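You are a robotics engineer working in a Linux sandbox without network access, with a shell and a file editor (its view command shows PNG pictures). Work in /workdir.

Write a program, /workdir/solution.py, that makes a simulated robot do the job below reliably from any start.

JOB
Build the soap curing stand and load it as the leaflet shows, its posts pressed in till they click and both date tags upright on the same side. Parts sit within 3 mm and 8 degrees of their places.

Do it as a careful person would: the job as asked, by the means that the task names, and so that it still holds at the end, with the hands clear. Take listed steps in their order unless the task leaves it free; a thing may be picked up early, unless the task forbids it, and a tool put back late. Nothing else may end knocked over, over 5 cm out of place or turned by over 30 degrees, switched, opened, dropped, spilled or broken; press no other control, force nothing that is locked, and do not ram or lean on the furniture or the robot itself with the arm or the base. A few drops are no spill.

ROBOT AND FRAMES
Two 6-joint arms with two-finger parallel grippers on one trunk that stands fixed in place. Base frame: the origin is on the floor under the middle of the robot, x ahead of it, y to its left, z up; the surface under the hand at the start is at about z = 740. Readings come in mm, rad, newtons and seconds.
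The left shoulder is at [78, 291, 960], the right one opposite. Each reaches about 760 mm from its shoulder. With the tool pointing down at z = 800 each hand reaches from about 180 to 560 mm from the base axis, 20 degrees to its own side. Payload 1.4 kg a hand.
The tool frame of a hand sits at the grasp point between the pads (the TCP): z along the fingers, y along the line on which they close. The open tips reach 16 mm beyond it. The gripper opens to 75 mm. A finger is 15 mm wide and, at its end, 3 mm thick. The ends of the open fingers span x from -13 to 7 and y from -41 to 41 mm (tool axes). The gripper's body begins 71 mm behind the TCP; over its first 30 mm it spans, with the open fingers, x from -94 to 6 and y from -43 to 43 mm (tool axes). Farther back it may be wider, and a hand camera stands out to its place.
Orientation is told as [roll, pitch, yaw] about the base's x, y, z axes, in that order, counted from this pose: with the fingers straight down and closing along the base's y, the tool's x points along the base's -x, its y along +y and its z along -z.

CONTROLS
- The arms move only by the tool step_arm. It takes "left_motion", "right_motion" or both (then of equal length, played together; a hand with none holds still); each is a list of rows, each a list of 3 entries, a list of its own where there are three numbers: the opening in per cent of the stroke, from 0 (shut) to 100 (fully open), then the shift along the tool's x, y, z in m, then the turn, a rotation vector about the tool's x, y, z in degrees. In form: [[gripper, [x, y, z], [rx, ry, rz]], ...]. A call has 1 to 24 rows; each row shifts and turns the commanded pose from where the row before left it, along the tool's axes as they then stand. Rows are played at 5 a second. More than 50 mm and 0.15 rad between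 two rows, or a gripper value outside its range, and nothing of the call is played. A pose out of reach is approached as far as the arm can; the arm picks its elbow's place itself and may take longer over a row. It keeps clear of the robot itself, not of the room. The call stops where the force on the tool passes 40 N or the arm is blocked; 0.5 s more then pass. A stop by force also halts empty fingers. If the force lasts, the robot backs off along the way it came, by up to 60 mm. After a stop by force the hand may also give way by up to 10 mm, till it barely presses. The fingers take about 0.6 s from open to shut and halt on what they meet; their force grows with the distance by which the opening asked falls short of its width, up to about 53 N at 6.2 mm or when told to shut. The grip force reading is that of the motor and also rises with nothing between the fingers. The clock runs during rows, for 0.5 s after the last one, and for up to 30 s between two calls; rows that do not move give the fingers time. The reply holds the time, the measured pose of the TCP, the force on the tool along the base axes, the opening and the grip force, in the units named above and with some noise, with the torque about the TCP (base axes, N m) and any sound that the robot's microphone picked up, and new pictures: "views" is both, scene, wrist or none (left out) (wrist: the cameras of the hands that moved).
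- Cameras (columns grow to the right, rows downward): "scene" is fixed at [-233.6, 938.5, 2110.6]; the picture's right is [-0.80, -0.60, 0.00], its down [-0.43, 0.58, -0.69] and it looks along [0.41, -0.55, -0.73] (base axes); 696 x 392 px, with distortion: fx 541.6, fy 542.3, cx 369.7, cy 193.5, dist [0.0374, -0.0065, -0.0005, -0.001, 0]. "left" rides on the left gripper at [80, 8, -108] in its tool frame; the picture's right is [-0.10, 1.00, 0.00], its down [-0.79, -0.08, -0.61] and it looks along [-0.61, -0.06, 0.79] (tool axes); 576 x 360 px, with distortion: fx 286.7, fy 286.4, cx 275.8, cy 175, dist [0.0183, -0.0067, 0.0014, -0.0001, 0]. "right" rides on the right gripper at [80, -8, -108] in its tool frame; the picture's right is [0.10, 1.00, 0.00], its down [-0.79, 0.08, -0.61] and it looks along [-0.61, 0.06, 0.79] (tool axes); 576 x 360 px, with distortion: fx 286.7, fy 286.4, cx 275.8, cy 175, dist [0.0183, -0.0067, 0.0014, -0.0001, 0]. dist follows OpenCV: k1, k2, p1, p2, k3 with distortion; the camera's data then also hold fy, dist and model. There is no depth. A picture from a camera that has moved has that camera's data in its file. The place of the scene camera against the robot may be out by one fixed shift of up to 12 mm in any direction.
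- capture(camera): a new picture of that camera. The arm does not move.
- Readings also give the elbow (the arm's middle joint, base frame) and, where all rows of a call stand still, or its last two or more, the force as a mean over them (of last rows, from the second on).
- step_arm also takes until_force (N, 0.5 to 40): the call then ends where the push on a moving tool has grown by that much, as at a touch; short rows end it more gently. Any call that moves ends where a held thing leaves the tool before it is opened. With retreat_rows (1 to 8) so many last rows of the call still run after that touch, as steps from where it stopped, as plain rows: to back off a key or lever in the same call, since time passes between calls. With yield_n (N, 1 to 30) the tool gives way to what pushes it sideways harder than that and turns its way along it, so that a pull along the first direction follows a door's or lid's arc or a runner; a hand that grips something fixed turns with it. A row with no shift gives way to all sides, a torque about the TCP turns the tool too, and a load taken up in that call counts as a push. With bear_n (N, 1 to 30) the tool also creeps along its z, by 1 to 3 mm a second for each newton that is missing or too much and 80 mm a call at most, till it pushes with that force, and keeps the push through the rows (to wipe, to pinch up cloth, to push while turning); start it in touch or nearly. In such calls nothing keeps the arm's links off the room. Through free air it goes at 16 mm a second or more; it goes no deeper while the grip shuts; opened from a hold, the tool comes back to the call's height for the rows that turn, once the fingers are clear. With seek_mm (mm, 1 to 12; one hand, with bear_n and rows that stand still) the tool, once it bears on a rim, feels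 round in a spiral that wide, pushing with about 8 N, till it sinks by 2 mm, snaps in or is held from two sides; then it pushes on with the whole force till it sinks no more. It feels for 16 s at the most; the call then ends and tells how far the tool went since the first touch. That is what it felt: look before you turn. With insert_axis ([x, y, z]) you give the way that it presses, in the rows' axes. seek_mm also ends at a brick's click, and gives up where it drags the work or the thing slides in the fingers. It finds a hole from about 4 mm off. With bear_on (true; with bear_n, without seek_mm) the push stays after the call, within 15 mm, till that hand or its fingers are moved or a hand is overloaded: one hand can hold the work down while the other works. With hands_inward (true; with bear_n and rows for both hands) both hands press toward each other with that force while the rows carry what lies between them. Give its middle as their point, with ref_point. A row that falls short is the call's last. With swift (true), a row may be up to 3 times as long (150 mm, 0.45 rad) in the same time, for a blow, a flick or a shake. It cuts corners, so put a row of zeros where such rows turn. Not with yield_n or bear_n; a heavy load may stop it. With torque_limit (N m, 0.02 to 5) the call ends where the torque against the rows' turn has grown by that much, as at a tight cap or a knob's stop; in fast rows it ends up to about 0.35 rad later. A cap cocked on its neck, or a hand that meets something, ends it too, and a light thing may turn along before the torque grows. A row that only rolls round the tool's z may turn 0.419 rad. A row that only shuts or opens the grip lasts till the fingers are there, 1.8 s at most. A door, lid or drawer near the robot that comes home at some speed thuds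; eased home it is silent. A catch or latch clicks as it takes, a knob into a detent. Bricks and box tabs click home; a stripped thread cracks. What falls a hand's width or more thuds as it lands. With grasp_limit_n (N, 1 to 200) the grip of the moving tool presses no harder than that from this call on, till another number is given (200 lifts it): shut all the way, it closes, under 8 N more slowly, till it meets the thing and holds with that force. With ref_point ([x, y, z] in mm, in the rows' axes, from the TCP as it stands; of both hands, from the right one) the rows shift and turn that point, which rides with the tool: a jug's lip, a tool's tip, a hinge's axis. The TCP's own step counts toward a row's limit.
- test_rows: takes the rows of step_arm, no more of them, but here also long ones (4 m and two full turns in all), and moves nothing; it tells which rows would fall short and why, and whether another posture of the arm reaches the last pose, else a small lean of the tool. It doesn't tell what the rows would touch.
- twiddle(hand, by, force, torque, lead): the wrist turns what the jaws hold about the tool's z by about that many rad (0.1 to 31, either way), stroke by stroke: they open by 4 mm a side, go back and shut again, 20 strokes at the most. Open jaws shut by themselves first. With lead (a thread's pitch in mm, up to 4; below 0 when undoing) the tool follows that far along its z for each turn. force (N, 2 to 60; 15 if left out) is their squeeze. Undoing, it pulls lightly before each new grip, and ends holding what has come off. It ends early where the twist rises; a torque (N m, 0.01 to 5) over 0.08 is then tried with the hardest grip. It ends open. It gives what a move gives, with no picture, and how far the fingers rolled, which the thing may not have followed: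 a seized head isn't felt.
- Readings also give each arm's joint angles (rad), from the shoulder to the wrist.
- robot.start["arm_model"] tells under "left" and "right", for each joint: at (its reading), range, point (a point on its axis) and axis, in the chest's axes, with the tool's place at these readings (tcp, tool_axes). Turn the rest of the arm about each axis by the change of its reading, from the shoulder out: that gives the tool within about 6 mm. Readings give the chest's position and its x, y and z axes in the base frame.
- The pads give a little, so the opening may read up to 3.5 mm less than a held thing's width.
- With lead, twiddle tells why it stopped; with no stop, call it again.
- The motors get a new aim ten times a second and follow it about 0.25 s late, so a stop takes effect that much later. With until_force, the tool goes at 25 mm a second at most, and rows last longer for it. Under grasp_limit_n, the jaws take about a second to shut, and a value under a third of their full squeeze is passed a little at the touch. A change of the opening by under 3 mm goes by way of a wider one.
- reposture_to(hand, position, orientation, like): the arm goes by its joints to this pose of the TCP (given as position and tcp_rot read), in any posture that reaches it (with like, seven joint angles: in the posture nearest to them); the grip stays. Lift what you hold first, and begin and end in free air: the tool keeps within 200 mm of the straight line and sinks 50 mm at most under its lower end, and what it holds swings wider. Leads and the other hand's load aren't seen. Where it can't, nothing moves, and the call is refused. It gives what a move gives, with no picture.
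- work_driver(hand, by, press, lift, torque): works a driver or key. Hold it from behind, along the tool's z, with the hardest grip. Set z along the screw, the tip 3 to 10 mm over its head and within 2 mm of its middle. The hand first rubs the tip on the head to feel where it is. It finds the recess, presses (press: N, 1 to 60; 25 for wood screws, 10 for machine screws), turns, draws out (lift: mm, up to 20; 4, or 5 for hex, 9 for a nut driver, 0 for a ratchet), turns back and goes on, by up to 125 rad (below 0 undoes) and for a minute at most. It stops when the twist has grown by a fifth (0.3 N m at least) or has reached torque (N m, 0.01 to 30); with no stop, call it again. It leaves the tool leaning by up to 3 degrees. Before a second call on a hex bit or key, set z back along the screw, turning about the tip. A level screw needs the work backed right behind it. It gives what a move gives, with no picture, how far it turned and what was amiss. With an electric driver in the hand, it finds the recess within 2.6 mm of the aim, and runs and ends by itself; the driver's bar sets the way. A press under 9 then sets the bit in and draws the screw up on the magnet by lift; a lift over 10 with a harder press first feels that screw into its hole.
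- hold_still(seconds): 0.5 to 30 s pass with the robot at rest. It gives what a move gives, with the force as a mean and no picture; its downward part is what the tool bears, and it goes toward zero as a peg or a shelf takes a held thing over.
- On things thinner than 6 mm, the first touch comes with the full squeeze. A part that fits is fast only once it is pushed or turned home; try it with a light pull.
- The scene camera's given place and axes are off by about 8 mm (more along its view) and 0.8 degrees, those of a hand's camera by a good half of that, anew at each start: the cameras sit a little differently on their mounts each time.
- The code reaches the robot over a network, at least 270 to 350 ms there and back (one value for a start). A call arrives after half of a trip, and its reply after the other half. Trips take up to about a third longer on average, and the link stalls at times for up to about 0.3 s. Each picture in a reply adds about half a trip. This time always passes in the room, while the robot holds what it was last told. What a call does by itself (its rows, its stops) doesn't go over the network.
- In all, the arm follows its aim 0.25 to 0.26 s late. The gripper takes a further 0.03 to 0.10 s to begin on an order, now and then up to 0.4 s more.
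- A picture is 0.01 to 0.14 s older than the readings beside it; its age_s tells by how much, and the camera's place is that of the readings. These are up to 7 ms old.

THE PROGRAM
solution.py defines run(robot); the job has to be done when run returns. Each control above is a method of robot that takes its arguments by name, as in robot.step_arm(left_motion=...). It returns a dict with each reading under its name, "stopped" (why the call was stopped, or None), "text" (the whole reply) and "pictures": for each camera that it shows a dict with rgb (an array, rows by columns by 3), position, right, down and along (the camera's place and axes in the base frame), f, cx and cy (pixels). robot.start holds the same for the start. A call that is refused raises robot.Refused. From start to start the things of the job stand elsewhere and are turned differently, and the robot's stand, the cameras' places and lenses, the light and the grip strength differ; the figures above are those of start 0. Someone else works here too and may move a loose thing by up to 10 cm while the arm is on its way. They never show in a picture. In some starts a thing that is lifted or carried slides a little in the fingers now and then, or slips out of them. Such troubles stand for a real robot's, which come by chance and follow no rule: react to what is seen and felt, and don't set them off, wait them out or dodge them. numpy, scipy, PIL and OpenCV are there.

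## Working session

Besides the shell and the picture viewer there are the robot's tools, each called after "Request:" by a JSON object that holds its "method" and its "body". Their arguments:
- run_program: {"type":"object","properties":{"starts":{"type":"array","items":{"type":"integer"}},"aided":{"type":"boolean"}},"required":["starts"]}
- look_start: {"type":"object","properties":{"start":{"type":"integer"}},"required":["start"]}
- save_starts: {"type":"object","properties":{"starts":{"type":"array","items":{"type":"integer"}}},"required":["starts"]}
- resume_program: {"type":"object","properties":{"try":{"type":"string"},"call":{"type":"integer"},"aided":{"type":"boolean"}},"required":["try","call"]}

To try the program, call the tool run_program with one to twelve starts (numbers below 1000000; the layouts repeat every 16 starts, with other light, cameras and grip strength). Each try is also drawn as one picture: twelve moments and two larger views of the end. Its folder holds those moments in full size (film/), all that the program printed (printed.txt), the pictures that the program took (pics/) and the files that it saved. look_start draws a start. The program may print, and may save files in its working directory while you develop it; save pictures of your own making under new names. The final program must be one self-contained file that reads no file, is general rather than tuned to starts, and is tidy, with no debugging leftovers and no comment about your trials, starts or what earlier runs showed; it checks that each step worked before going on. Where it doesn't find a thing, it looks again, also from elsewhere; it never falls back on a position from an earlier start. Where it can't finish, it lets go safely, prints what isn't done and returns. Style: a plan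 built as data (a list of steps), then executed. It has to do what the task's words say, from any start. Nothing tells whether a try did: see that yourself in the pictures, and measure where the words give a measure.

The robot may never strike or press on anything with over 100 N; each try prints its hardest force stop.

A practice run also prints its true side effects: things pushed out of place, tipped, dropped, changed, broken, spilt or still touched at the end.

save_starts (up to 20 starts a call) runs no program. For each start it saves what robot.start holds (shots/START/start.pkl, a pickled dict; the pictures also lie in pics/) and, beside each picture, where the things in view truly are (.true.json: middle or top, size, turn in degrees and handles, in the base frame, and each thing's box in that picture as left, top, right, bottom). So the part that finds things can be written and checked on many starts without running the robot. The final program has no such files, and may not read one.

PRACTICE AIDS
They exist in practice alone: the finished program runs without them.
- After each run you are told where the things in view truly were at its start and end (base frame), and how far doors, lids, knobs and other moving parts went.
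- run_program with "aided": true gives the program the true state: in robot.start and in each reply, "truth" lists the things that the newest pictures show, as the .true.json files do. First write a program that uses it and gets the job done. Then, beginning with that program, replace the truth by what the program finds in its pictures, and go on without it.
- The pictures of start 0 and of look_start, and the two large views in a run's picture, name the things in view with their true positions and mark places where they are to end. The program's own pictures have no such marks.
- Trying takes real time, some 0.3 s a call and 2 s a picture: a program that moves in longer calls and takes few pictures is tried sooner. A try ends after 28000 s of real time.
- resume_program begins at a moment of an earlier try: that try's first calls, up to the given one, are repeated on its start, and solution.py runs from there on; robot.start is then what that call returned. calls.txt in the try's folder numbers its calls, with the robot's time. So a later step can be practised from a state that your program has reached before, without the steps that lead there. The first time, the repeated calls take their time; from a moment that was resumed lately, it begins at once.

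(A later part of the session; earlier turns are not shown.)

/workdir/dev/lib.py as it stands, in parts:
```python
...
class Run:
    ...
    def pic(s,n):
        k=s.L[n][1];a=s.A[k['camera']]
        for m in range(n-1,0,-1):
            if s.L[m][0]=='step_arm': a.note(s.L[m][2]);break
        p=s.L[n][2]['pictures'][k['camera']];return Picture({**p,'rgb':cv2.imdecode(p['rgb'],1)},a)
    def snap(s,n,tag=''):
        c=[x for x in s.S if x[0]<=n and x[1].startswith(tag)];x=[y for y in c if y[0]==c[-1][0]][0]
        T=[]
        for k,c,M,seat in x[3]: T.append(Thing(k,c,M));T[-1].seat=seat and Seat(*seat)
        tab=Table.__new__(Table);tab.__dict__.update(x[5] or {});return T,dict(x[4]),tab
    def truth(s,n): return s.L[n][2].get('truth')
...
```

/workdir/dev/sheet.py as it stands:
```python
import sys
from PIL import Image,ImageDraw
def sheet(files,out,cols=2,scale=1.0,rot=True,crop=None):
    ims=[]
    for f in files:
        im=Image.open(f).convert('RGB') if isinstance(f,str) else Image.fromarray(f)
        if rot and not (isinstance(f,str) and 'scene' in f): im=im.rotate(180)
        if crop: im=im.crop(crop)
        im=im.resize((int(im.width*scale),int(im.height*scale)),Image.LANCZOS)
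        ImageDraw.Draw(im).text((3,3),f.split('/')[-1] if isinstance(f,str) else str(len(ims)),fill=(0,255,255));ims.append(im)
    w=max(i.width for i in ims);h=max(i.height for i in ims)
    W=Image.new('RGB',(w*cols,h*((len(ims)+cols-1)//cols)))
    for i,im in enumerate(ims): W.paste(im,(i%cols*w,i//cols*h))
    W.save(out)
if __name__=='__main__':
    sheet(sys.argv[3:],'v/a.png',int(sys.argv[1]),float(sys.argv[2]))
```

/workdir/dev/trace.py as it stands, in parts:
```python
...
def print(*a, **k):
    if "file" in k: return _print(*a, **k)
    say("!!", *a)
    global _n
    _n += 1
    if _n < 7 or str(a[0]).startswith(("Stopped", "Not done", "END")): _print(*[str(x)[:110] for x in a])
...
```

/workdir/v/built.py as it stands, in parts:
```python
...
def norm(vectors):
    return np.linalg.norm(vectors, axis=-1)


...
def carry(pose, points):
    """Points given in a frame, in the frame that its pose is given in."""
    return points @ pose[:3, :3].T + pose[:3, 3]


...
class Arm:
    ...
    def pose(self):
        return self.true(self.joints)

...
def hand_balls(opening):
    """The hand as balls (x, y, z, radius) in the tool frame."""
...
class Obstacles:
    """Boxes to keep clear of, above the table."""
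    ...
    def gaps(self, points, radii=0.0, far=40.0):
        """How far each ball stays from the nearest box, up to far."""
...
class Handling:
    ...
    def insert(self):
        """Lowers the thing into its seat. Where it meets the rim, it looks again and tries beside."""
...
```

```bash
cd /workdir/dev && cat > w2.py <<'E'
from lib import *
R=Run(sys.argv[1])
for n in map(int,sys.argv[2:]):
    p=R.pic(n);T,H,tab=R.snap(n);a=p.arm
    held=min(T,key=lambda t:norm(t.position-(a.pose@H[a.name])[:3,3])) if H else None
    balls=hand_balls(a.width)
    out=[]
    for t in T:
        if t is held: continue
        g=Obstacles([t]).gaps(carry(a.pose,balls[:,:3]),balls[:,3])
        if g.min()<25: out.append((t.name,round(g.min(),1),balls[g.argmin()].round().tolist()))
    print(n,a.pose[:3,3],out)
    if held is not None: print('   hold',(a.pose@H[a.name])[:3,3],[ (t['name'],t.get('middle') or t.get('top'),t.get('turn')) for t in (R.truth(n) or []) if norm(np.array(t.get('middle') or t.get('top'))-a.pose[:3,3])<60][:4])
E
timeout 300 python w2.py 020_start17 110 114 140 142 210 214 218; python - <<'E'
import sys;sys.path.insert(0,'/workdir/dev')
from lib import *
R=Run('020_start17');print(R.truth(214)[:3])
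E
cat ld.py
```

```text
110 [556.71  96.98 819.45] [('clay soap', np.float64(14.3), [8.0, -16.0, -4.0, 0.0])]
[{'name': 'curing stand base', 'centre': [586.0, -22.0, 761.0], 'size': [356.0, 100.0, 30.0], 'yaw': -90.0, 'tilt': 0, 'foot_top_z': [746.0, 776.0]}, {'name': 'upper deck', 'centre': [446.0, -22.0, 775.0], 'size': [356.0, 100.0, 58.0], 'yaw': -90.0, 'tilt': 0, 'foot_top_z': [746.0, 804.0]}, {'name': 'fresh charcoal soap', 'centre': [498.0, -483.0, 751.0], 'size': [22.0, 70.0, 50.0], 'yaw': -98.0, 'tilt': 90, 'foot_top_z': [740.0, 762.0]}]
from lib import *
def loadstate(R,n):
    """picture, things, held thing with the pose after the fit"""
    p=R.pic(n);c=[x for x in R.S if x[0]==n and x[1] in('tray','load')] or [x for x in R.S if x[0]>=n][:1]
    x=c[-1];T=[]
    for k,col,M,seat in x[3]: T.append(Thing(k,col,M));T[-1].seat=seat and Seat(*seat)
    hold=dict(x[4]).get(p.arm.name);t=None
    if hold is not None:
        M=p.tool@hold;mv=[y for y in R.S if y[0]<=n and y[1]=='load'][-1]
        t=min(T,key=lambda t:norm(t.position-M[:3,3])) if x[1]=='tray' else None
        if t: t.pose=M
    return p,T,t
def crop(p,things,T,centre,k=3,w=500,h=420):
    c=p.project(centre);o=c-np.array([w,h])/2/k
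    im=cv2.warpAffine(p.rgb,np.array([[k,0,-o[0]*k],[0,k,-o[1]*k]],float),(w,h),flags=cv2.INTER_CUBIC)
    im=(255*(im/255.)**float(os.environ.get('G',0.7))).astype(np.uint8)
    for t in things:
        pts,nr,kd=visible_edges(p,t,t.pose,[u for u in T if u is not t])
        if len(pts):
            ac=unit((nr@p.pose[:3,:3])[:,:2]);px=p.project(pts);off,cl=match_edges(p,t,px,ac,kd,2)
            for u,f,wt in zip(px,off,cl):
                g=wt*np.exp(-.5*(f/.6)**2);cv2.circle(im,tuple(np.round((u-o)*k).astype(int).tolist()),1,(0,255,255) if g>.5 else (255,0,0) if wt<.5 else (255,255,0),-1)
    return im
if __name__=='__main__':
    R=Run(sys.argv[1]);ims=[]
    for n in map(int,sys.argv[2:]):
        p,T,t=loadstate(R,n);c=t.position if t else carry(p.tool,20*Z)
        ims.append(label(crop(p,([t] if t else [])+[u for u in T if u.kind in TRAY_TOP and os.environ.get('T')],T,c,float(os.environ.get('K',2.5))),n))
        if t:
            u=min([u for u in R.truth(n) if t.kind in u['name']],key=lambda u:norm(np.array(u['centre'])-t.position),default=None)
            b=[v for v in R.truth(n) if 'base' in v['name']]
            print(n,t.position,'tilt %.0f'%np.degrees(np.arccos(abs(t.pose[2,2]))),'true',u and (u['centre'],u['tilt'],u['yaw']),'base',b and (b[0]['centre'],b[0]['yaw']))
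    grid(ims,int(os.environ.get('C',3)))Traceback (most recent call last):
  File "/workdir/dev/w2.py", line 13, in <module>
    if held is not None: print('   hold',(a.pose@H[a.name])[:3,3],[ (t['name'],t.get('middle') or t.get('top'),t.get('turn')) for t in (R.truth(n) or []) if norm(np.array(t.get('middle') or t.get('top'))-a.pose[:3,3])<60][:4])
                                                                                                                                                                  ~~~~~~~~~~~~~~~~~~~~~~~~~~~~~~~~~~~~~~~~~^~~~~~~~~~~~~
TypeError: unsupported operand type(s) for -: 'NoneType' and 'float'
```

```bash
cd /workdir/dev && sed -i "/if held is not None: print/d" w2.py && timeout 300 python w2.py 020_start17 110 114 140 142 210 214 218; T=1 timeout 300 python ld.py 020_start17 110 114 142 210 214 218
```

```text
110 [556.71  96.98 819.45] [('clay soap', np.float64(14.3), [8.0, -16.0, -4.0, 0.0])]
114 [556.06  96.34 821.65] [('clay soap', np.float64(14.4), [8.0, -16.0, -4.0, 0.0])]
140 [558.78  98.2  814.64] [('base', np.float64(22.6), [8.0, 13.0, 16.0, 0.0]), ('clay soap', np.float64(15.4), [8.0, -16.0, -4.0, 0.0])]
142 [560.4   97.58 813.  ] [('base', np.float64(21.0), [8.0, 13.0, 16.0, 0.0]), ('clay soap', np.float64(14.8), [8.0, -16.0, -4.0, 0.0])]
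210 [560.7   13.56 818.45] [('deck', np.float64(17.6), [87.0, 0.0, -117.0, 22.0]), ('clay soap', np.float64(15.8), [8.0, 16.0, -4.0, 0.0])]
214 [556.86  13.88 819.76] [('deck', np.float64(19.6), [87.0, 0.0, -117.0, 22.0]), ('clay soap', np.float64(15.7), [8.0, 16.0, -4.0, 0.0])]
218 [555.69  13.29 820.07] [('deck', np.float64(20.3), [87.0, 0.0, -117.0, 22.0]), ('clay soap', np.float64(16.4), [8.0, 16.0, -4.0, 0.0])]
110 [586.01  97.02 800.7 ] tilt 2 true ([586.0, 98.0, 797.0], 3, -90.0) base ([586.0, -22.0, 761.0], -90.0)
114 [584.96  96.17 801.47] tilt 1 true ([583.0, 98.0, 798.0], 6, -90.0) base ([586.0, -22.0, 761.0], -90.0)
142 [589.51  97.11 793.6 ] tilt 1 true ([588.0, 100.0, 792.0], 4, -91.0) base ([586.0, -22.0, 761.0], -90.0)
210 [588.87  13.79 798.59] tilt 0 true ([587.0, 15.0, 795.0], 10, -90.0) base ([586.0, -22.0, 761.0], -90.0)
214 [584.71  14.06 799.63] tilt 1 true ([584.0, 14.0, 795.0], 10, -90.0) base ([586.0, -22.0, 761.0], -90.0)
218 [583.91  13.8  799.69] tilt 1 true ([583.0, 14.0, 795.0], 11, -90.0) base ([586.0, -22.0, 761.0], -90.0)
```

View /workdir/v/a.png

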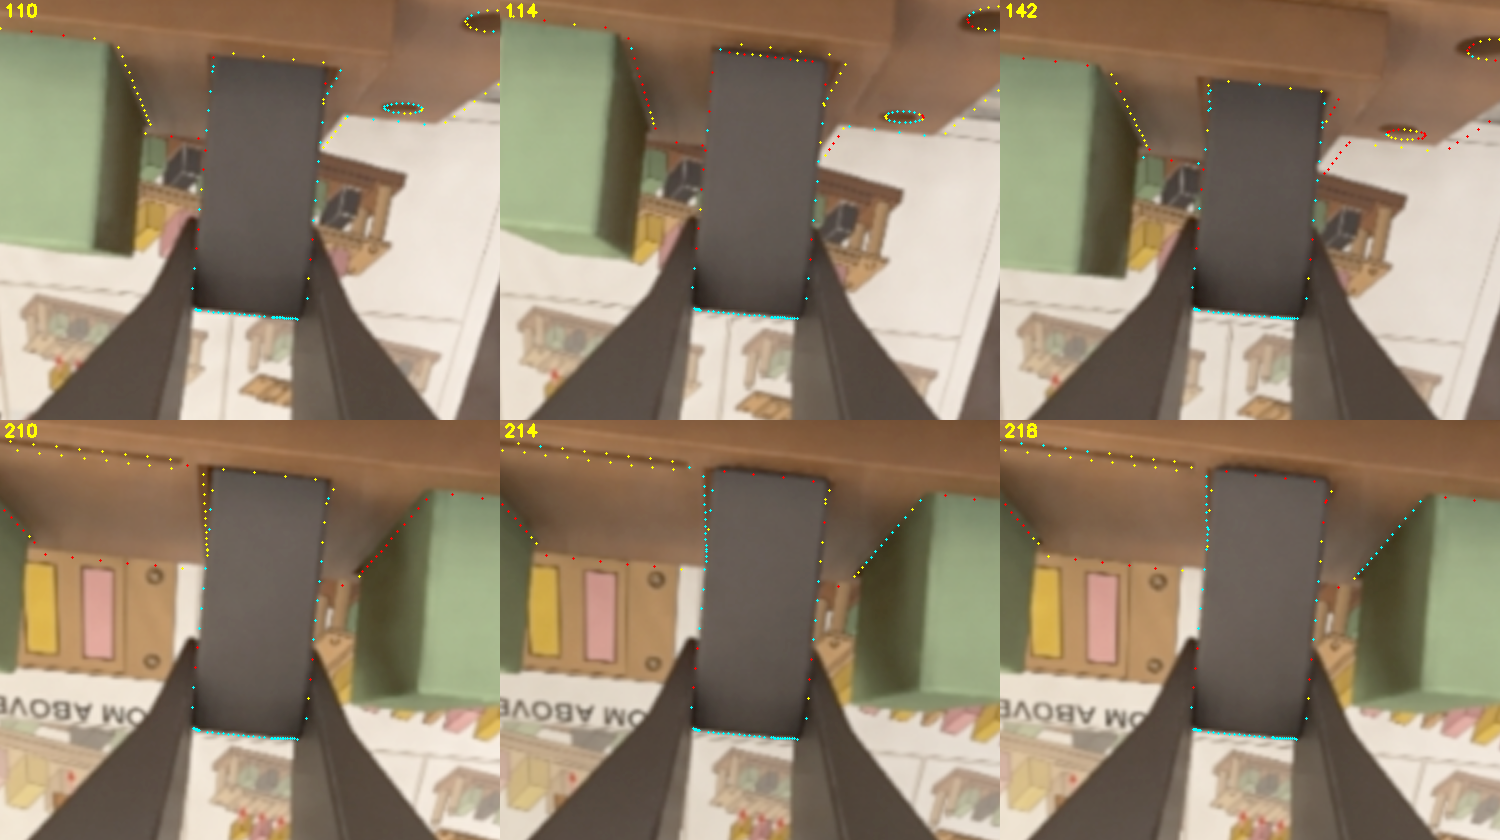

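```bash
cd /workdir && sed -n '635,657p;1189,1236p;1344,1366p' runs/020_start17/log.txt | cut -c1-170
```

```text
MOVE charcoal soap [ 736.2 -333.4  762.7] right w70 lean 52>52 askew 0 cost 6.5 SEAT [ 584.1 -101.2  789. ]
   #342 t529/494/33 r n11  [ 699.5 -326.4  842.3] F [0.1 0.8 1.5] w 74.9 0.1  
   #343 picture right
  confirm charcoal soap [-2.9 -0.9 -0.7 -0.4  0.1 -0.9] share 0.48 n61
   #344 t532/495/33 r n6 until=18 [ 709.  -324.6  816.8] F [-5.3 -0.9  0.7] w 74.9 0.1  
   #345 picture right
  confirm charcoal soap [ 0.9  1.   0.1 -0.2  0.1  1. ] share 0.48 n78
   #346 t533/497/33 r n1  [ 713.8 -326.   814.3] F [-7.9  0.6  1.4] w 74.9 0.0  
   #347 t534/498/33 r n1  [ 712.8 -325.3  812.9] F [-3.3 -0.5  0.7] w 74.9 0.1  
   #348 t536/499/33 r n6 until=18 [ 726.2 -330.4  790.3] F [-5.5  0.2  1.8] w 74.9 0.1  
   #349 t541/501/33 r n1 grasp=25 [ 724.5 -329.4  786.2] F [ 2.9 -0.4  0.4] w 0.0 10.8  
   #350 t542/502/33 r n1  [ 723.7 -329.5  785.4] F [ 2.9 -0.2  0.8] w 74.6 0.1  
   #351 t544/503/33 r n6  [ 700.7 -323.   835.7] F [ 1.2  0.1 -1.7] w 74.6 0.1  
  MISLAY charcoal soap [ 734.3 -333.3  762.2]
!! Trying again: the charcoal soap was not gripped well
   #352 t549/506/33 r n9  [ 619.9 -392.   912.2] F [ 6.8 -2.2  1.1] w 0.3 13.0  
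   #353 picture right
   #354 t552/508/33 r n11  [ 628.1 -262.4  907.6] F [ 5.7 -0.1  0.7] w 0.3 13.1  
   #355 picture right
   #356 t555/510/33 r n7  [ 606.4 -327.1  910. ] F [ 0.8  0.1 -0.7] w 0.3 13.7  
   #357 picture right
  STOCK [('honey ', 2), ('clay s', 'S'), ('charco', 'L')]
  FOUND [('charcoal soap', [754.0, -365.0, 763.0], [-0.0, -0.0, 1.0], False)] lost []
MOVE charcoal soap [ 771.5 -332.3  762.7] right w0 lean 60>60 askew 0 cost -23.5 STAGE [ 721.  -300.   762.7]
   #634 t952/975/60 r n24  [ 732.3 -356.5  867.9] F [ 0.5 -0.2  1.1] w 0.0 0.1  
   #635 t953/976/60 r n1  [ 731.7 -356.5  857.7] F [ 0.1 -0.1  1.1] w 0.0 0.0  
   #636 picture right
  confirm charcoal soap [0. 0. 0. 0. 0. 0.] share 0.30 n40
   #637 t956/979/60 r n12 until=18 [ 762.8 -359.2  810. ] F [-7.9  0.3  1.1] w 0.0 0.1  
   #638 t958/980/60 r n4  [ 762.5 -359.7  799.6] F [-5.3 -0.2  3.5] w 0.0 0.0  
   #639 t962/982/60 r n15  [ 708.2 -327.2  785.1] F [-3.   0.7 -0.6] w 0.0 0.0  
   #640 t964/983/60 r n4  [ 710.1 -326.3  812. ] F [ 1.2 -1.7 -1.1] w 0.0 0.0  
  MISLAY charcoal soap [ 721.  -300.   762.7]
   #641 t966/985/60 r n8  [ 611.7 -233.2  911.2] F [ 3.9  2.  -0.4] w 0.0 0.1  
   #642 picture right
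   #643 t969/987/60 r n9  [ 595.9 -335.8  911.2] F [4.9 0.3 0.5] w 0.0 0.0  
   #644 picture right
   #645 t972/989/60 r n5  [ 613.3 -364.3  915.2] F [ 2.6 -1.2  1.7] w 0.0 0.0  
   #646 picture right
  STOCK [('honey ', 2), ('clay s', 'S'), ('clay s', 'S'), ('charco', 'S'), ('charco', 'L')]
  FOUND [('charcoal soap', [772.0, -333.0, 763.0], [-0.01, -0.01, 1.0], False)] lost []
MOVE charcoal soap [ 772.2 -333.3  763.1] right w0 lean 60>60 askew 0 cost -23.5 STAGE [ 721.7 -300.9  763.1]
   #647 t982/1002/67 r n8  [ 731.7 -357.1  851. ] F [-1.5  0.   1.6] w 0.0 0.0  
   #648 picture right
  confirm charcoal soap [-1.4  1.6 -1.8 -0.3  0.2  1. ] share 0.40 n44
   #649 t986/1005/67 r n11 until=18 [ 761.8 -357.5  809.7] F [-8.2  0.9  1.5] w 0.0 0.1  
   #650 t988/1006/67 r n5  [ 764.9 -357.5  799.6] F [-7.   1.1  3.3] w 0.0 0.0  
   #651 t992/1008/67 r n15  [ 706.2 -327.1  786.1] F [ 1.2  0.2 -0.9] w 0.0 0.0  
   #652 t994/1009/67 r n4  [ 707.8 -326.6  814.1] F [ 3.5  0.3 -3.4] w 0.0 0.1  
  MISLAY charcoal soap [ 720.4 -299.2  761.2]
   #653 t996/1011/67 r n7  [ 599.7 -262.9  908.5] F [ 2.2  0.7 -1.1] w 0.0 0.0  
   #654 picture right
   #655 t999/1013/67 r n9  [ 610.1 -366.5  916.1] F [-5.9  1.1 -0.8] w 0.0 0.1  
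   #656 picture right
   #657 t1002/1015/67 r n7  [ 593.7 -299.3  908.3] F [ 4.  -0.4  0.6] w 0.0 0.0  
   #658 picture right
  STOCK [('honey ', 1), ('clay s', 'S'), ('charco', 'S'), ('charco', 'L')]
  FOUND [('charcoal soap', [772.0, -332.0, 763.0], [-0.01, -0.01, 1.0], False)] lost []
MOVE charcoal soap [ 772.2 -332.3  762.6] right w0 lean 60>60 askew 0 cost -23.5 STAGE [ 721.7 -300.   762.6]
   #659 t1012/1028/75 r n7  [ 733.5 -357.5  853.8] F [ 2.7 -0.8  1. ] w 0.0 0.1  
   #660 picture right
  MISLAY charcoal soap [ 772.2 -332.3  762.6]
!! Trying again: the charcoal soap is not seen in its place
   #661 t1015/1030/75 r n6  [ 646.8 -327.1  908.9] F [ 5.5 -0.8 -1. ] w 0.0 0.0  
   #662 picture right
   #663 t1017/1032/75 r n5  [ 605.8 -279.9  962.5] F [-3.6 -1.4 -1.7] w 0.0 0.1  
   #664 picture right
   #665 t1020/1034/75 r n7  [ 601.3 -369.5  964.2] F [-4.9  1.5 -2.2] w 0.0 0.1  
   #666 picture right
  STOCK [('charco', 1)]
  FOUND [] lost []
MOVE charcoal soap [ 771.6 -332.4  762.7] right w70 lean 55>52 askew 0 cost 11.1 STAGE [ 462.3 -247.6  771. ]
   #741 t1199/1177/119 r n22  [ 736.  -330.   841.8] F [-6.5  0.1  0.4] w 74.9 0.0  
   #742 picture right
  confirm charcoal soap [-0.8 -2.7 -1.2 -0.2  0.2 -0.9] share 0.44 n59
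   #743 t1202/1179/119 r n6 until=18 [ 744.4 -328.   817.2] F [-6.9 -0.3  0.6] w 74.9 0.1  
   #744 picture right
  confirm charcoal soap [ 0.3  2.4  0.  -0.4  0.3  0.5] share 0.56 n78
   #745 t1203/1180/120 r n2  [ 748.3 -329.2  815.1] F [-7.   0.6  1.5] w 74.9 0.1  
   #746 t1205/1181/120 r n1  [ 747.1 -328.3  813.1] F [-7.9 -0.5  0.9] w 74.9 0.0  
   #747 t1207/1182/120 r n8 until=18 [ 760.9 -329.1  786.6] F [-8.4 -0.3  1.9] w 74.9 0.1  
   #748 t1209/1183/120 r n1 grasp=25 [ 763.4 -329.4  788. ] F [ 5.9 -0.8  0.7] w 69.1 21.2  
   #749 t1210/1184/120 r n4  [ 758.1 -330.8  803. ] F [ 1.8 -0.1 -2.3] w 69.1 21.1  
   #750 t1215/1187/120 r n20  [ 450.  -257.   818.7] F [ 3.   0.9 -3.7] w 69.1 21.2  
   #751 picture right
  load [-0.2  0.1 -0.5 -0.1  0.4 -0.1] share 0.92 n78 rel [-0.6 -2.2 24.6 -0.2  0.4 -0.1]
   #752 t1218/1190/120 r n7  [ 449.1 -256.6  797.1] F [0.8 0.2 0.6] w 69.1 20.8  
  sunk to 3 [-0.2 -1.8  3.4 -0.1  0.  -0.1]
   #753 t1219/1191/120 r n2  [ 452.1 -255.8  793.3] F [-0.7 -1.   2.1] w 69.1 21.1  
  sunk to -3 [ 3.4 -0.8 -0.   0.1 -1.   0.2]
   #754 t1220/1192/120 r n1  [ 451.9 -255.2  793.1] F [ 0.3 -1.   1.3] w 74.9 0.0  
   #755 t1222/1192/120 r n5  [ 439.7 -263.6  825.7] F [ 2.6 -0.8 -1.2] w 74.9 0.1  
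   #756 picture right
  confirm charcoal soap [-1.  -0.3 -0.4  0.2  0.3 -0.3] share 0.93 n61
```

```bash
cd /workdir && cat src/30_picture.py src/40_trays.py
```

```text
# ------------------------------------------------------------------------------ pictures

# Logs of red over green and of green over blue. Charcoal is a grey darker than what is round it.
COLOURS = {"grey": (0.04, 0.12), "charcoal": (0.17, 0.2), "clay": (-0.13, 0.35), "rose": (0.36, 0.03),
           "honey": (0.27, 1.05), "blue": (-0.25, -0.15), "orange": (0.36, 0.7), "wood": (0.27, 0.42),
           "brown": (0.42, 0.4)}
UNSEEN, GREY, CHARCOAL = -1, 0, 1


def unlike(logs, colour):
    """How far the logs of colours are from a named colour, which pales in bright light."""
    red, green, blue = np.moveaxis(logs, -1, 0)
    strength = 1 - 0.7 * (green - 4.95).clip(0)
    return np.hypot(red - green - strength * COLOURS[colour][0], 0.7 * (green - blue - strength * COLOURS[colour][1]))


def camera_pose(shot):
    left, _, right = np.linalg.svd(np.array([shot["right"], shot["down"], shot["along"]]).T)
    pose = shift(shot["position"])
    pose[:3, :3] = left @ right
    return pose


class Picture:
    """A picture of a hand camera, with the pose that it was taken from."""

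    def __init__(self, shot, arm):
        self.arm, self.width = arm, arm.width
        self.joints = arm.chain.solve(camera_pose(shot) @ inverse(arm.mount))[0]
        self.rgb = cv2.GaussianBlur(np.asarray(shot["rgb"], np.uint8), (0, 0), 0.6)
        self.focal = np.array([shot["f"], shot.get("fy", shot["f"])])
        self.centre = np.array([shot["cx"], shot["cy"]])
        self.dist = np.array(shot.get("dist", np.zeros(5)), float)
        self.size = np.array(self.rgb.shape[1::-1])
        self.update()

    def update(self):
        """Works out the camera's pose, and which pixels the hand covers."""
        self.tool = self.arm.true(self.joints)
        self.pose = self.tool @ self.arm.eye
        self.hand = np.zeros(self.rgb.shape[:2], np.uint8)
        fingers = finger_points(self.width + 0.01)
        body = np.array(list(itertools.product((7, -94), (-46, 46), (-66, -100))), float)
        for part in (fingers[fingers[:, 1] > 0], fingers[fingers[:, 1] < 0], body):
            pixels = self.project(carry(self.tool, part))
            cv2.fillConvexPoly(self.hand, cv2.convexHull(pixels.round().astype(np.int32)), 1)
        self.hand = cv2.dilate(self.hand, np.ones((9, 9), np.uint8))

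    def local(self, points):
        return (points - self.pose[:3, 3]) @ self.pose[:3, :3]

    def project(self, points):
        local = self.local(points)
        x, y = np.moveaxis(local[..., :2] / np.maximum(local[..., 2:], 1), -1, 0).clip(-4, 4)
        k1, k2, p1, p2 = self.dist[:4]
        r2 = np.minimum(x * x + y * y, 2)
        radial = 1 + k1 * r2 + k2 * r2 * r2
        return self.centre + self.focal * np.stack([x * radial + 2 * p1 * x * y + p2 * (r2 + 2 * x * x),
                                                    y * radial + p1 * (r2 + 2 * y * y) + 2 * p2 * x * y], -1)

    def sees(self, points, pixels):
        """Which points lie in the picture and not behind the hand."""
        inside = np.all((pixels > 2) & (pixels < self.size - 3), -1) & (self.local(points)[..., 2] > 20)
        whole = np.where(inside[..., None], pixels, 0).round().astype(int)
        in_tool = (points - self.tool[:3, 3]) @ self.tool[:3, :3]
        between = (abs(in_tool[..., 1]) < self.width / 2 + 2) & (self.width > 14) & (in_tool[..., 2] > -60)
        return inside & ((self.hand[whole[..., 1], whole[..., 0]] == 0) | (in_tool[..., 0] > 9) | between)

    def colours(self, pixels):
        """The colours at a two-dimensional array of pixels."""
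        pixels = pixels.astype(np.float32)
        return cv2.remap(self.rgb, pixels[..., 0], pixels[..., 1], cv2.INTER_LINEAR,
                         borderMode=cv2.BORDER_REPLICATE).astype(np.float32)

    def named(self):
        """The number of the nearest named colour of each pixel."""
        logs = np.log(self.rgb.astype(np.float32) + 6)
        distances = [unlike(logs, colour) for colour in COLOURS]
        distances[CHARCOAL] += (logs[..., 1] > 4.8)
        named = np.argmin(distances, 0).astype(np.int8)
        around = cv2.morphologyEx(logs[..., 1], cv2.MORPH_CLOSE, np.ones((91, 91), np.uint8))
        dark = (around - logs[..., 1] > 0.42) & (logs[..., 1] < 4.65)
        return np.where(named <= CHARCOAL, dark, named)

    def labels(self, points):
        """The number of the named colour at each point, or UNSEEN."""
        pixels = self.project(points)
        seen = self.sees(points, pixels)
        columns, rows = pixels[seen].round().astype(int).T
        found = np.full(seen.shape, UNSEEN, np.int8)
        found[seen] = self.named[rows, columns]
        return found


def hidden(eye, points, boxes, inset=0.3):
    """Which points have one of the boxes between them and the eye."""
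    found = np.zeros(len(points), bool)
    way = eye - points + 1e-9
    for centre, half in boxes:
        low, high = (centre - half + inset - points) / way, (centre + half - inset - points) / way
        enter, leave = np.minimum(low, high).max(1), np.maximum(low, high).min(1)
        found |= (leave > np.maximum(enter, 0)) & (enter < 1)
    return found


def behind(picture, points, things):
    """Which points the picture can't show for one of the things."""
    found = np.zeros(len(points), bool)
    for thing in things:
        back = inverse(thing.pose)
        found |= hidden(carry(back, picture.pose[:3, 3]), carry(back, points), thing.shape.boxes)
    return found


def visible_edges(picture, thing, pose, others=()):
    """Points on the edges that the picture shows of a thing, their outward normals and kinds.

    Gripped charcoal shows its creases better than its outline. A gripped post's top is in the hand's shade.
    A gripped tag is seen on edge: only its corners tell how it hangs, so they count threefold.
    """
    edges, boxes, rounding = thing.shape
    if thing.kind == "post":
        pose = pose @ turn(Z, heading(carry(inverse(pose), picture.pose[:3, 3])))
    eye = carry(inverse(pose), picture.pose[:3, 3])
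    way = unit(eye - edges[:, :3])
    facing = np.stack([(way * edges[:, 3:6]).sum(1), (way * edges[:, 6:9]).sum(1)])
    front, back = facing > 0
    corner = (thing.gripped and thing.kind == "tag") & (edges[:, 3] == 0) & (edges[:, 6] == 0)
    crease = (facing.min(0) > 0.12) & (corner | (thing.gripped and thing.colour == "charcoal"))
    shaded = (edges[:, 2] > POST_BODY / 2) & (thing.gripped and thing.kind == "post")
    keep = np.where(edges[:, 9] == RIM, front, front != back) & ~shaded | crease
    keep = np.repeat(np.arange(len(edges)), keep * (1 + 2 * corner))
    edges, kinds = edges[keep], np.where(crease, CREASE, edges[:, 9])[keep]
    points = edges[:, :3]
    normals = unit(np.cross(np.cross(edges[:, 3:6], edges[:, 6:9]), points - eye))
    outward = edges[:, 6:9] + edges[:, 3:6] * (kinds != RIM)[:, None]
    normals *= np.sign((normals * outward).sum(1))[:, None]
    points = points + rounding * np.where((kinds == CREASE)[:, None], unit(outward), normals)
    keep = np.ones(len(points), bool)
    if len(boxes) > 1:
        keep = ~hidden(eye, points, boxes) & ((kinds == RIM) | ~hidden(2 * points - eye, points, boxes))
    points, normals, kinds = carry(pose, points[keep]), normals[keep] @ pose[:3, :3].T, kinds[keep]
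    keep = picture.sees(points, picture.project(points)) & ~behind(picture, points, others)
    return points[keep], normals[keep], kinds[keep]


def edge_strength(rgb, thing, kinds):
    """How much the colours along lines across a thing's edges look like leaving it, at each step."""
    logs = np.log(rgb + 6)
    if thing.kind in TRAY_TOP:
        like = logs[..., 0] - logs[..., 2] * (kinds == OUTLINE)[:, None]
        return 0.95 * (like[:, 2:-6] - like[:, 6:-2])
    away, light = unlike(logs, thing.colour), logs[..., 1]
    own = (2.5 - away[:, :-8] / 0.12).clip(0, 1)
    if thing.colour == "charcoal":
        away, own = away + 0.7 * light, own * ((4.8 - light[:, :-8]) / 0.2).clip(0, 1)
    rise = np.sqrt((away[:, 6:-2] - away[:, 2:-6]).clip(0) * (away[:, 8:] - away[:, :-8]).clip(0))
    shading = (abs(light[:, 2:-6] - light[:, 6:-2]) - 0.03).clip(0, 0.2)
    if thing.gripped:
        near, far = norm(logs[:, 6:-2] - logs[:, 2:-6]), norm(logs[:, 8:] - logs[:, :-8])
        crease = 1.5 * (2 * near - far) if thing.kind == "tag" else 0.9 * np.sqrt(near * far)
        rise = np.where((kinds == CREASE)[:, None], np.maximum(crease, rise * (thing.kind != "tag")),
                        np.maximum(0.5 * np.sqrt(near * far), rise + 0.01)) - 0.01
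    return own * (rise + shading * (0.5 if thing.kind == "post" else 0.2))


def match_edges(picture, thing, pixels, across, kinds, reach):
    """How far outward each edge lies from where it is expected (pixels), and how clear it is."""
    steps = np.arange(-reach - 2, reach + 2.01, 0.5)
    line = pixels[:, None] + across[:, None] * steps[:, None]
    along = across[:, None, ::-1] * [1.3, -1.3]
    rgb = sum(picture.colours(line + k * along) for k in (-1, 0, 1)) / 3
    drop = edge_strength(rgb, thing, kinds)
    slope = norm(rgb[:, 4:-2] - rgb[:, 2:-4])
    peak = (slope[:, 1:-1] >= slope[:, :-2]) & (slope[:, 1:-1] > slope[:, 2:])
    worth = peak * np.sqrt(drop.clip(0, 0.5)) * np.exp(-0.8 * (steps[4:-4] / reach) ** 2)
    best, rows = worth.argmax(1), np.arange(len(pixels))
    before, top, after = (slope[rows, best + k] for k in range(3))
    offset = steps[best + 4] + 0.25 * (before - after) / np.minimum(before - 2 * top + after, -1e-6)
    clear = np.clip((drop[rows, best] - 0.02) / 0.1, 0, 1) * (worth.max(1) > 0)
    return offset.clip(-reach, reach), clear


Fit = namedtuple("Fit", "pose support samples information")


def moved(pose, step):
    """A pose shifted and turned about its own origin, both along the base frame's axes."""
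    return shift(pose[:3, 3] + step[:3]) @ twist(np.r_[0, 0, 0, step[3:]]) @ shift(-pose[:3, 3]) @ pose


def step_between(start, end):
    return np.r_[end[:3, 3] - start[:3, 3], cv2.Rodrigues(end[:3, :3] @ start[:3, :3].T)[0].ravel()]


def spread(along, degrees, axes=np.eye(3)):
    """The information matrix of a pose known to so many mm and degrees along the given axes."""
    sigma = np.r_[np.broadcast_to(along, 3), np.radians(np.broadcast_to(degrees, 3))]
    both = np.kron(np.eye(2), axes)
    return both @ np.diag(sigma ** -2.0) @ both.T


def fit_edges(pictures, thing, start, prior, reaches, others=(), expected=None):
    """Moves the thing's model from start onto its edges in the pictures.

    prior holds it to the expected pose. Each of several pictures may be off by a pixel or
    two. support counts the edge samples that agree in the end.
    """
    pose, expected, size = start, start if expected is None else expected, 6 + 2 * len(pictures)
    stiffness, slips = np.eye(size) * (0.5 if len(pictures) > 1 else 1e6), np.zeros(size - 6)
    stiffness[:6, :6] = prior
    for reach in reaches:
        rows, offsets, weights = [np.zeros((0, size))], [[]], [[]]
        for k, picture in enumerate(pictures):
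            points, normals, kinds = visible_edges(picture, thing, pose, others)
            if len(points):
                across, own = (normals @ picture.pose[:3, :3])[:, :2], slice(2 * k, 2 * k + 2)
                scale = picture.focal[0] / picture.local(points)[:, 2] / norm(across)
                row = np.zeros((len(points), size))
                row[:, :6] = np.c_[normals, np.cross(points - pose[:3, 3], normals)] * scale[:, None]
                row[:, 6:][:, own] = unit(across)
                offset, clear = match_edges(picture, thing, picture.project(points) + slips[own], unit(across),
                                            kinds, reach)
                rows.append(row)
                offsets.append(offset)
                weights.append(clear)
        rows, offsets, weights = np.vstack(rows), np.concatenate(offsets), np.concatenate(weights)
        astray, step = np.r_[step_between(expected, pose), slips], np.zeros(size)
        for k in range(4):
            weighted = rows.T * (0.3 * weights / (1 + ((offsets - rows @ step) * (2 + k) / reach) ** 2))
            step = np.linalg.solve(weighted @ rows + stiffness, weighted @ offsets - stiffness @ astray)
        pose, slips = moved(pose, step[:6]), slips + step[6:]
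    agreed = weights * np.exp(-0.5 * ((offsets - rows @ step) / max(0.6, 0.25 * reach)) ** 2)
    return Fit(pose, agreed.sum(), len(agreed), (weighted @ rows)[:6, :6])


def share(fit):
    return fit.support / max(fit.samples, 12)


def merit(fit):
    return fit.support * share(fit)


def filling(pictures, thing, others):
    """Which part of a thing, as far as the pictures show it, has its colour."""
    centre, half = thing.shape.boxes[0]
    points = carry(thing.pose, centre + half * np.array(list(itertools.product((-0.7, -0.25, 0.25, 0.7), repeat=3))))
    alike = []
    for picture in pictures:
        pixels = picture.project(points)
        logs = np.log(picture.colours(pixels[None])[0] + 6)
        like = (unlike(logs, thing.colour) < 0.24) & (logs[:, 1] < (4.8 if thing.colour == "charcoal" else 9))
        alike += like[picture.sees(points, pixels) & ~behind(picture, points, others)].tolist()
    return np.mean(alike) if alike else 0.0


# ----------------------------------------------------- the trays, and calibration by them

def floor_plan(corner, size, cell, height):
    """A level grid of points; rows run along x and columns along y."""
    xs, ys = (corner[k] + cell * np.arange(int(size[k] / cell)) for k in (0, 1))
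    return np.stack(np.meshgrid(xs, ys, [height], indexing="ij"), -1)[:, :, 0]


def patch(half, yaw, cell, size):
    """A turned rectangle as a filter kernel for such a grid."""
    points = floor_plan((-size * cell, -size * cell), [(2 * size + 1.5) * cell] * 2, cell, 0)
    local = abs(points @ turn(Z, yaw)[:3, :2])
    return np.clip((np.array(half[:2]) - local) / cell + 0.5, 0, 1).prod(-1).astype(np.float32)


def spot_trays(picture):
    """Finds base and deck as long wooden patches and fits them. The darker one is the base."""
    cell = 5.0
    grid = floor_plan((200, -650), (560, 1100), cell, MAT_Z + 20)
    pixels = picture.project(grid)
    rgb, seen = picture.colours(pixels) + 10, picture.sees(grid, pixels).astype(np.float32)
    warmth = np.log(rgb[..., 0] / rgb[..., 2])
    wooden = np.tanh((warmth - np.percentile(warmth[seen > 0], 20) - 0.35) * 6).astype(np.float32) * seen
    yaws, scores = np.arange(-24, 25, 4), []
    for yaw in yaws:
        inner, outer = patch((46, 172), yaw, cell, 44), patch((76, 210), yaw, cell, 44)
        ring = outer - patch((60, 190), yaw, cell, 44)
        scores.append(cv2.filter2D(wooden, -1, inner / inner.sum() - ring / ring.sum(), borderType=0))
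    best, best_yaw, found = np.max(scores, 0), np.argmax(scores, 0), []
    for _ in range(4):
        cell_at = np.unravel_index(best.argmax(), best.shape)
        guess = level(np.r_[grid[cell_at][:2], MAT_Z], yaws[best_yaw[cell_at]])
        inside = np.all(abs(carry(inverse(guess), grid)[..., :2]) < (45, 170), -1) & (seen > 0)
        best[np.all(abs(carry(inverse(guess), grid)[..., :2]) < (80, 200), -1)] = -9
        for kind, colour in (("base", "brown"), ("deck", "wood")):
            thing = Thing(kind, colour, guess)
            fit = max((fit_edges([picture], thing, guess @ shift((x, y, 0)), spread(30, 5), (12, 9, 6, 4, 3, 2))
                       for x in (-7, 7) for y in (-24, -8, 8, 24)), key=lambda fit: fit.support)
            thing.pose = fit.pose
            if share(fit) > 0.55 and fit.support > 120 and inside.any():
                found.append((thing, fit.support, np.median(rgb[inside][:, 1])))
    pairs = [(base, deck) for base, deck in itertools.permutations(found, 2)
             if (base[0].kind, deck[0].kind) == ("base", "deck") and base[2] < 0.8 * deck[2]]
    if not pairs:
        return None
    base, deck = max(pairs, key=lambda pair: pair[0][1] + pair[1][1])
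    return base[0], deck[0]


def sight_trays(picture, trays):
    """Fits the trays in a picture whose camera may point several degrees off."""
    logs = np.log(picture.rgb.astype(np.float32) + 10)
    maps = []
    for channel in (logs[..., 0] - logs[..., 2], logs[..., 0]):
        right, down = (cv2.Sobel(channel, -1, k, 1 - k) / 4 for k in (1, 0))
        for cos, sin, _ in spokes(12).tolist():
            fall = (-(right * cos + down * sin) - abs(right * sin - down * cos) - 0.02).clip(0, 0.12)
            maps.append(cv2.GaussianBlur(cv2.dilate(fall, np.ones((5, 5))), (0, 0), 1.5)[::2, ::2])
    maps = np.pad(np.array(maps), ((0, 0), (60, 60), (60, 60)))
    samples = [visible_edges(picture, tray, tray.pose) for tray in trays]
    points, normals, kinds = (np.concatenate(part)[::3] for part in zip(*samples))
    camera, steps, tried = picture.pose, np.arange(-4, 5, 1), []
    for right, down, roll in itertools.product(range(-48, 49, 16), range(-48, 49, 16), range(-6, 7, 2)):
        picture.pose = camera @ twist(np.r_[0, 0, 0, np.array([down, right]) / picture.focal, np.radians(roll)])
        across = normals @ picture.pose[:3, :3]
        layer = (np.round(np.arctan2(across[:, 1], across[:, 0]) * 6 / np.pi) % 12 + 12 * kinds).astype(int)
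        at = (picture.project(points) / 2).round().clip(-50, picture.size // 2 + 50).astype(int) + 60
        votes = maps[layer[:, None, None], at[:, 1, None, None] + steps[:, None], at[:, 0, None, None] + steps].sum(0)
        row, column = np.unravel_index(votes.argmax(), votes.shape)
        rest = np.array([steps[row], -steps[column]]) * 2 / picture.focal
        tried.append((votes.max(), picture.pose @ twist(np.r_[0, 0, 0, rest, 0])))
    picture.pose = camera
    starts = [camera @ inverse(pose) for _, pose in sorted(tried, key=lambda trial: -trial[0])[:4]]
    return [max((fit_edges([picture], tray, start @ tray.pose, spread(15, 2), (10, 7, 5, 3, 2, 2))
                 for start in starts), key=lambda fit: fit.support) for tray in trays]


FINGERTIP = np.array([7.5, 0.0, 12.7])


def find_fingertip(pictures):
    """Where the camera sees the shut fingers' tip: their outline is in all its pictures."""
    edges = 0
    for picture in pictures:
        logs = np.log(picture.rgb.astype(np.float32) + 10)
        edges += np.minimum(np.hypot(norm(cv2.Sobel(logs, -1, 1, 0)), norm(cv2.Sobel(logs, -1, 0, 1))), 3)
    flank = [(0, side * (2.2 + 0.152 * back), -back) for back in range(2, 23) for side in (-1, 1)]
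    outline = FINGERTIP + np.array(flank + [(0, y, 0) for y in np.linspace(-1, 1, 9)])
    pixels = picture.project(carry(picture.tool, np.vstack([outline, outline * (1, 0, 1) - 3 * Z, FINGERTIP])))
    offset = np.zeros(2)
    for step, count, calm in ((1.0, 24, 1), (0.1, 15, 0)):
        tries = offset + step * np.array(list(itertools.product(range(-count, count + 1), repeat=2)))
        at = (pixels[None, :-1] + tries[:, None]).astype(np.float32)
        on, within = np.split(cv2.remap(edges, at[..., 0], at[..., 1], cv2.INTER_CUBIC), 2, axis=1)
        offset = tries[(on.sum(1) - calm * within.sum(1)).argmax()]
    return (pixels[-1] + offset - picture.centre) / picture.focal


Sighting = namedtuple("Sighting", "picture tray in_camera weight")
ERROR_SIGMA = np.r_[np.radians([0.3, 0.3, 0.3, 4, 4, 4]), 30, 30, 30, 5, 5, 5, np.radians([0.5] * 3)]


def sighting(picture, tray, fit):
    """A tray's pose as one camera saw it, weighted in the tray's own axes."""
    axes = np.kron(np.eye(2), fit.pose[:3, :3])
    variance = inverse(axes.T @ fit.information @ axes + spread(50, 10)) + inverse(spread(0.6, 0.15))
    return Sighting(picture, tray, inverse(picture.pose) @ fit.pose, np.linalg.cholesky(inverse(variance)).T)


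def calibrate(arms, trays, sightings):
    """Fits the arms' errors and the trays' places so that all sightings agree."""
    def apply(values):
        for k, arm in enumerate(arms):
            arm.error = values[15 * k:15 * k + 15]
        for tray, (x, y, yaw) in zip(trays, values[30:].reshape(-1, 3)):
            tray.pose = level((x, y, MAT_Z), yaw)

    def misfit(seen):
        arm = seen.picture.arm
        return seen.weight @ difference(seen.tray.pose, arm.true(seen.picture.joints) @ arm.eye @ seen.in_camera)

    def belief(arm):
        """The errors are small, and nearly cancel at the TCP in front of the shoulder."""
        ahead = hand_pose(arm.chain.shoulder + (340, 0, -60))
        astray = arm.true(arm.chain.solve(ahead)[0])[:3, 3] - ahead[:3, 3]
        tip = carry(inverse(arm.eye), FINGERTIP)
        tip_astray = [] if arm.fingertip is None else (tip[:2] / tip[2] - arm.fingertip) / (0.002, 0.004)
        return np.r_[arm.error / ERROR_SIGMA, astray / (1.5, 3, 1.5), tip_astray]

    def residuals(values):
        apply(values)
        return np.concatenate([misfit(seen) for seen in sightings] + [belief(arm) for arm in arms])

    values = np.r_[arms[0].error, arms[1].error,
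                   np.ravel([(*tray.position[:2], heading(tray.pose[:3, 0])) for tray in trays])]
    probes = np.diag(np.r_[ERROR_SIGMA, ERROR_SIGMA, np.ones(3 * len(trays))] * 1e-3)
    for k in range(6):
        now = residuals(values)
        if k % 3 == 0:
            slopes = np.array([residuals(values + probe) - now for probe in probes]).T
        weights = np.ones(len(now))
        sizes = norm(now[:6 * len(sightings)].reshape(-1, 6))
        weights[:6 * len(sightings)] = np.repeat(1 / (1 + (sizes / max(4, 2 * np.median(sizes))) ** 2), 6)
        values = values - probes @ np.linalg.solve(slopes.T * weights @ slopes, slopes.T * weights @ now)
    apply(values)
    return np.array([norm(misfit(seen)) for seen in sightings])


def face_slot(tray, pictures):
    """Turns the tray's frame round if the pictures show its slot on the other side."""
    darkness = []
    for side in (1, -1):
        lines = np.array([[(side * (SLOT_X + x), y, TRAY_TOP[tray.kind]) for y in range(-16, 17, 4)]
                          for x in (-6, -1, 0, 1, 6)], float)
        ratios = []
        for picture in pictures:
            points = carry(tray.pose, lines)
            pixels = picture.project(points)
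            if picture.sees(points, pixels).all():
                light = np.median(picture.colours(pixels)[..., 0], 1) + 5
                ratios.append(light[1:4].min() / light[[0, 4]].min())
        darkness.append(np.median(ratios) if ratios else 0.9)
    if darkness[1] < darkness[0]:
        tray.pose = tray.pose @ turn(Z, 180)
    return darkness
```

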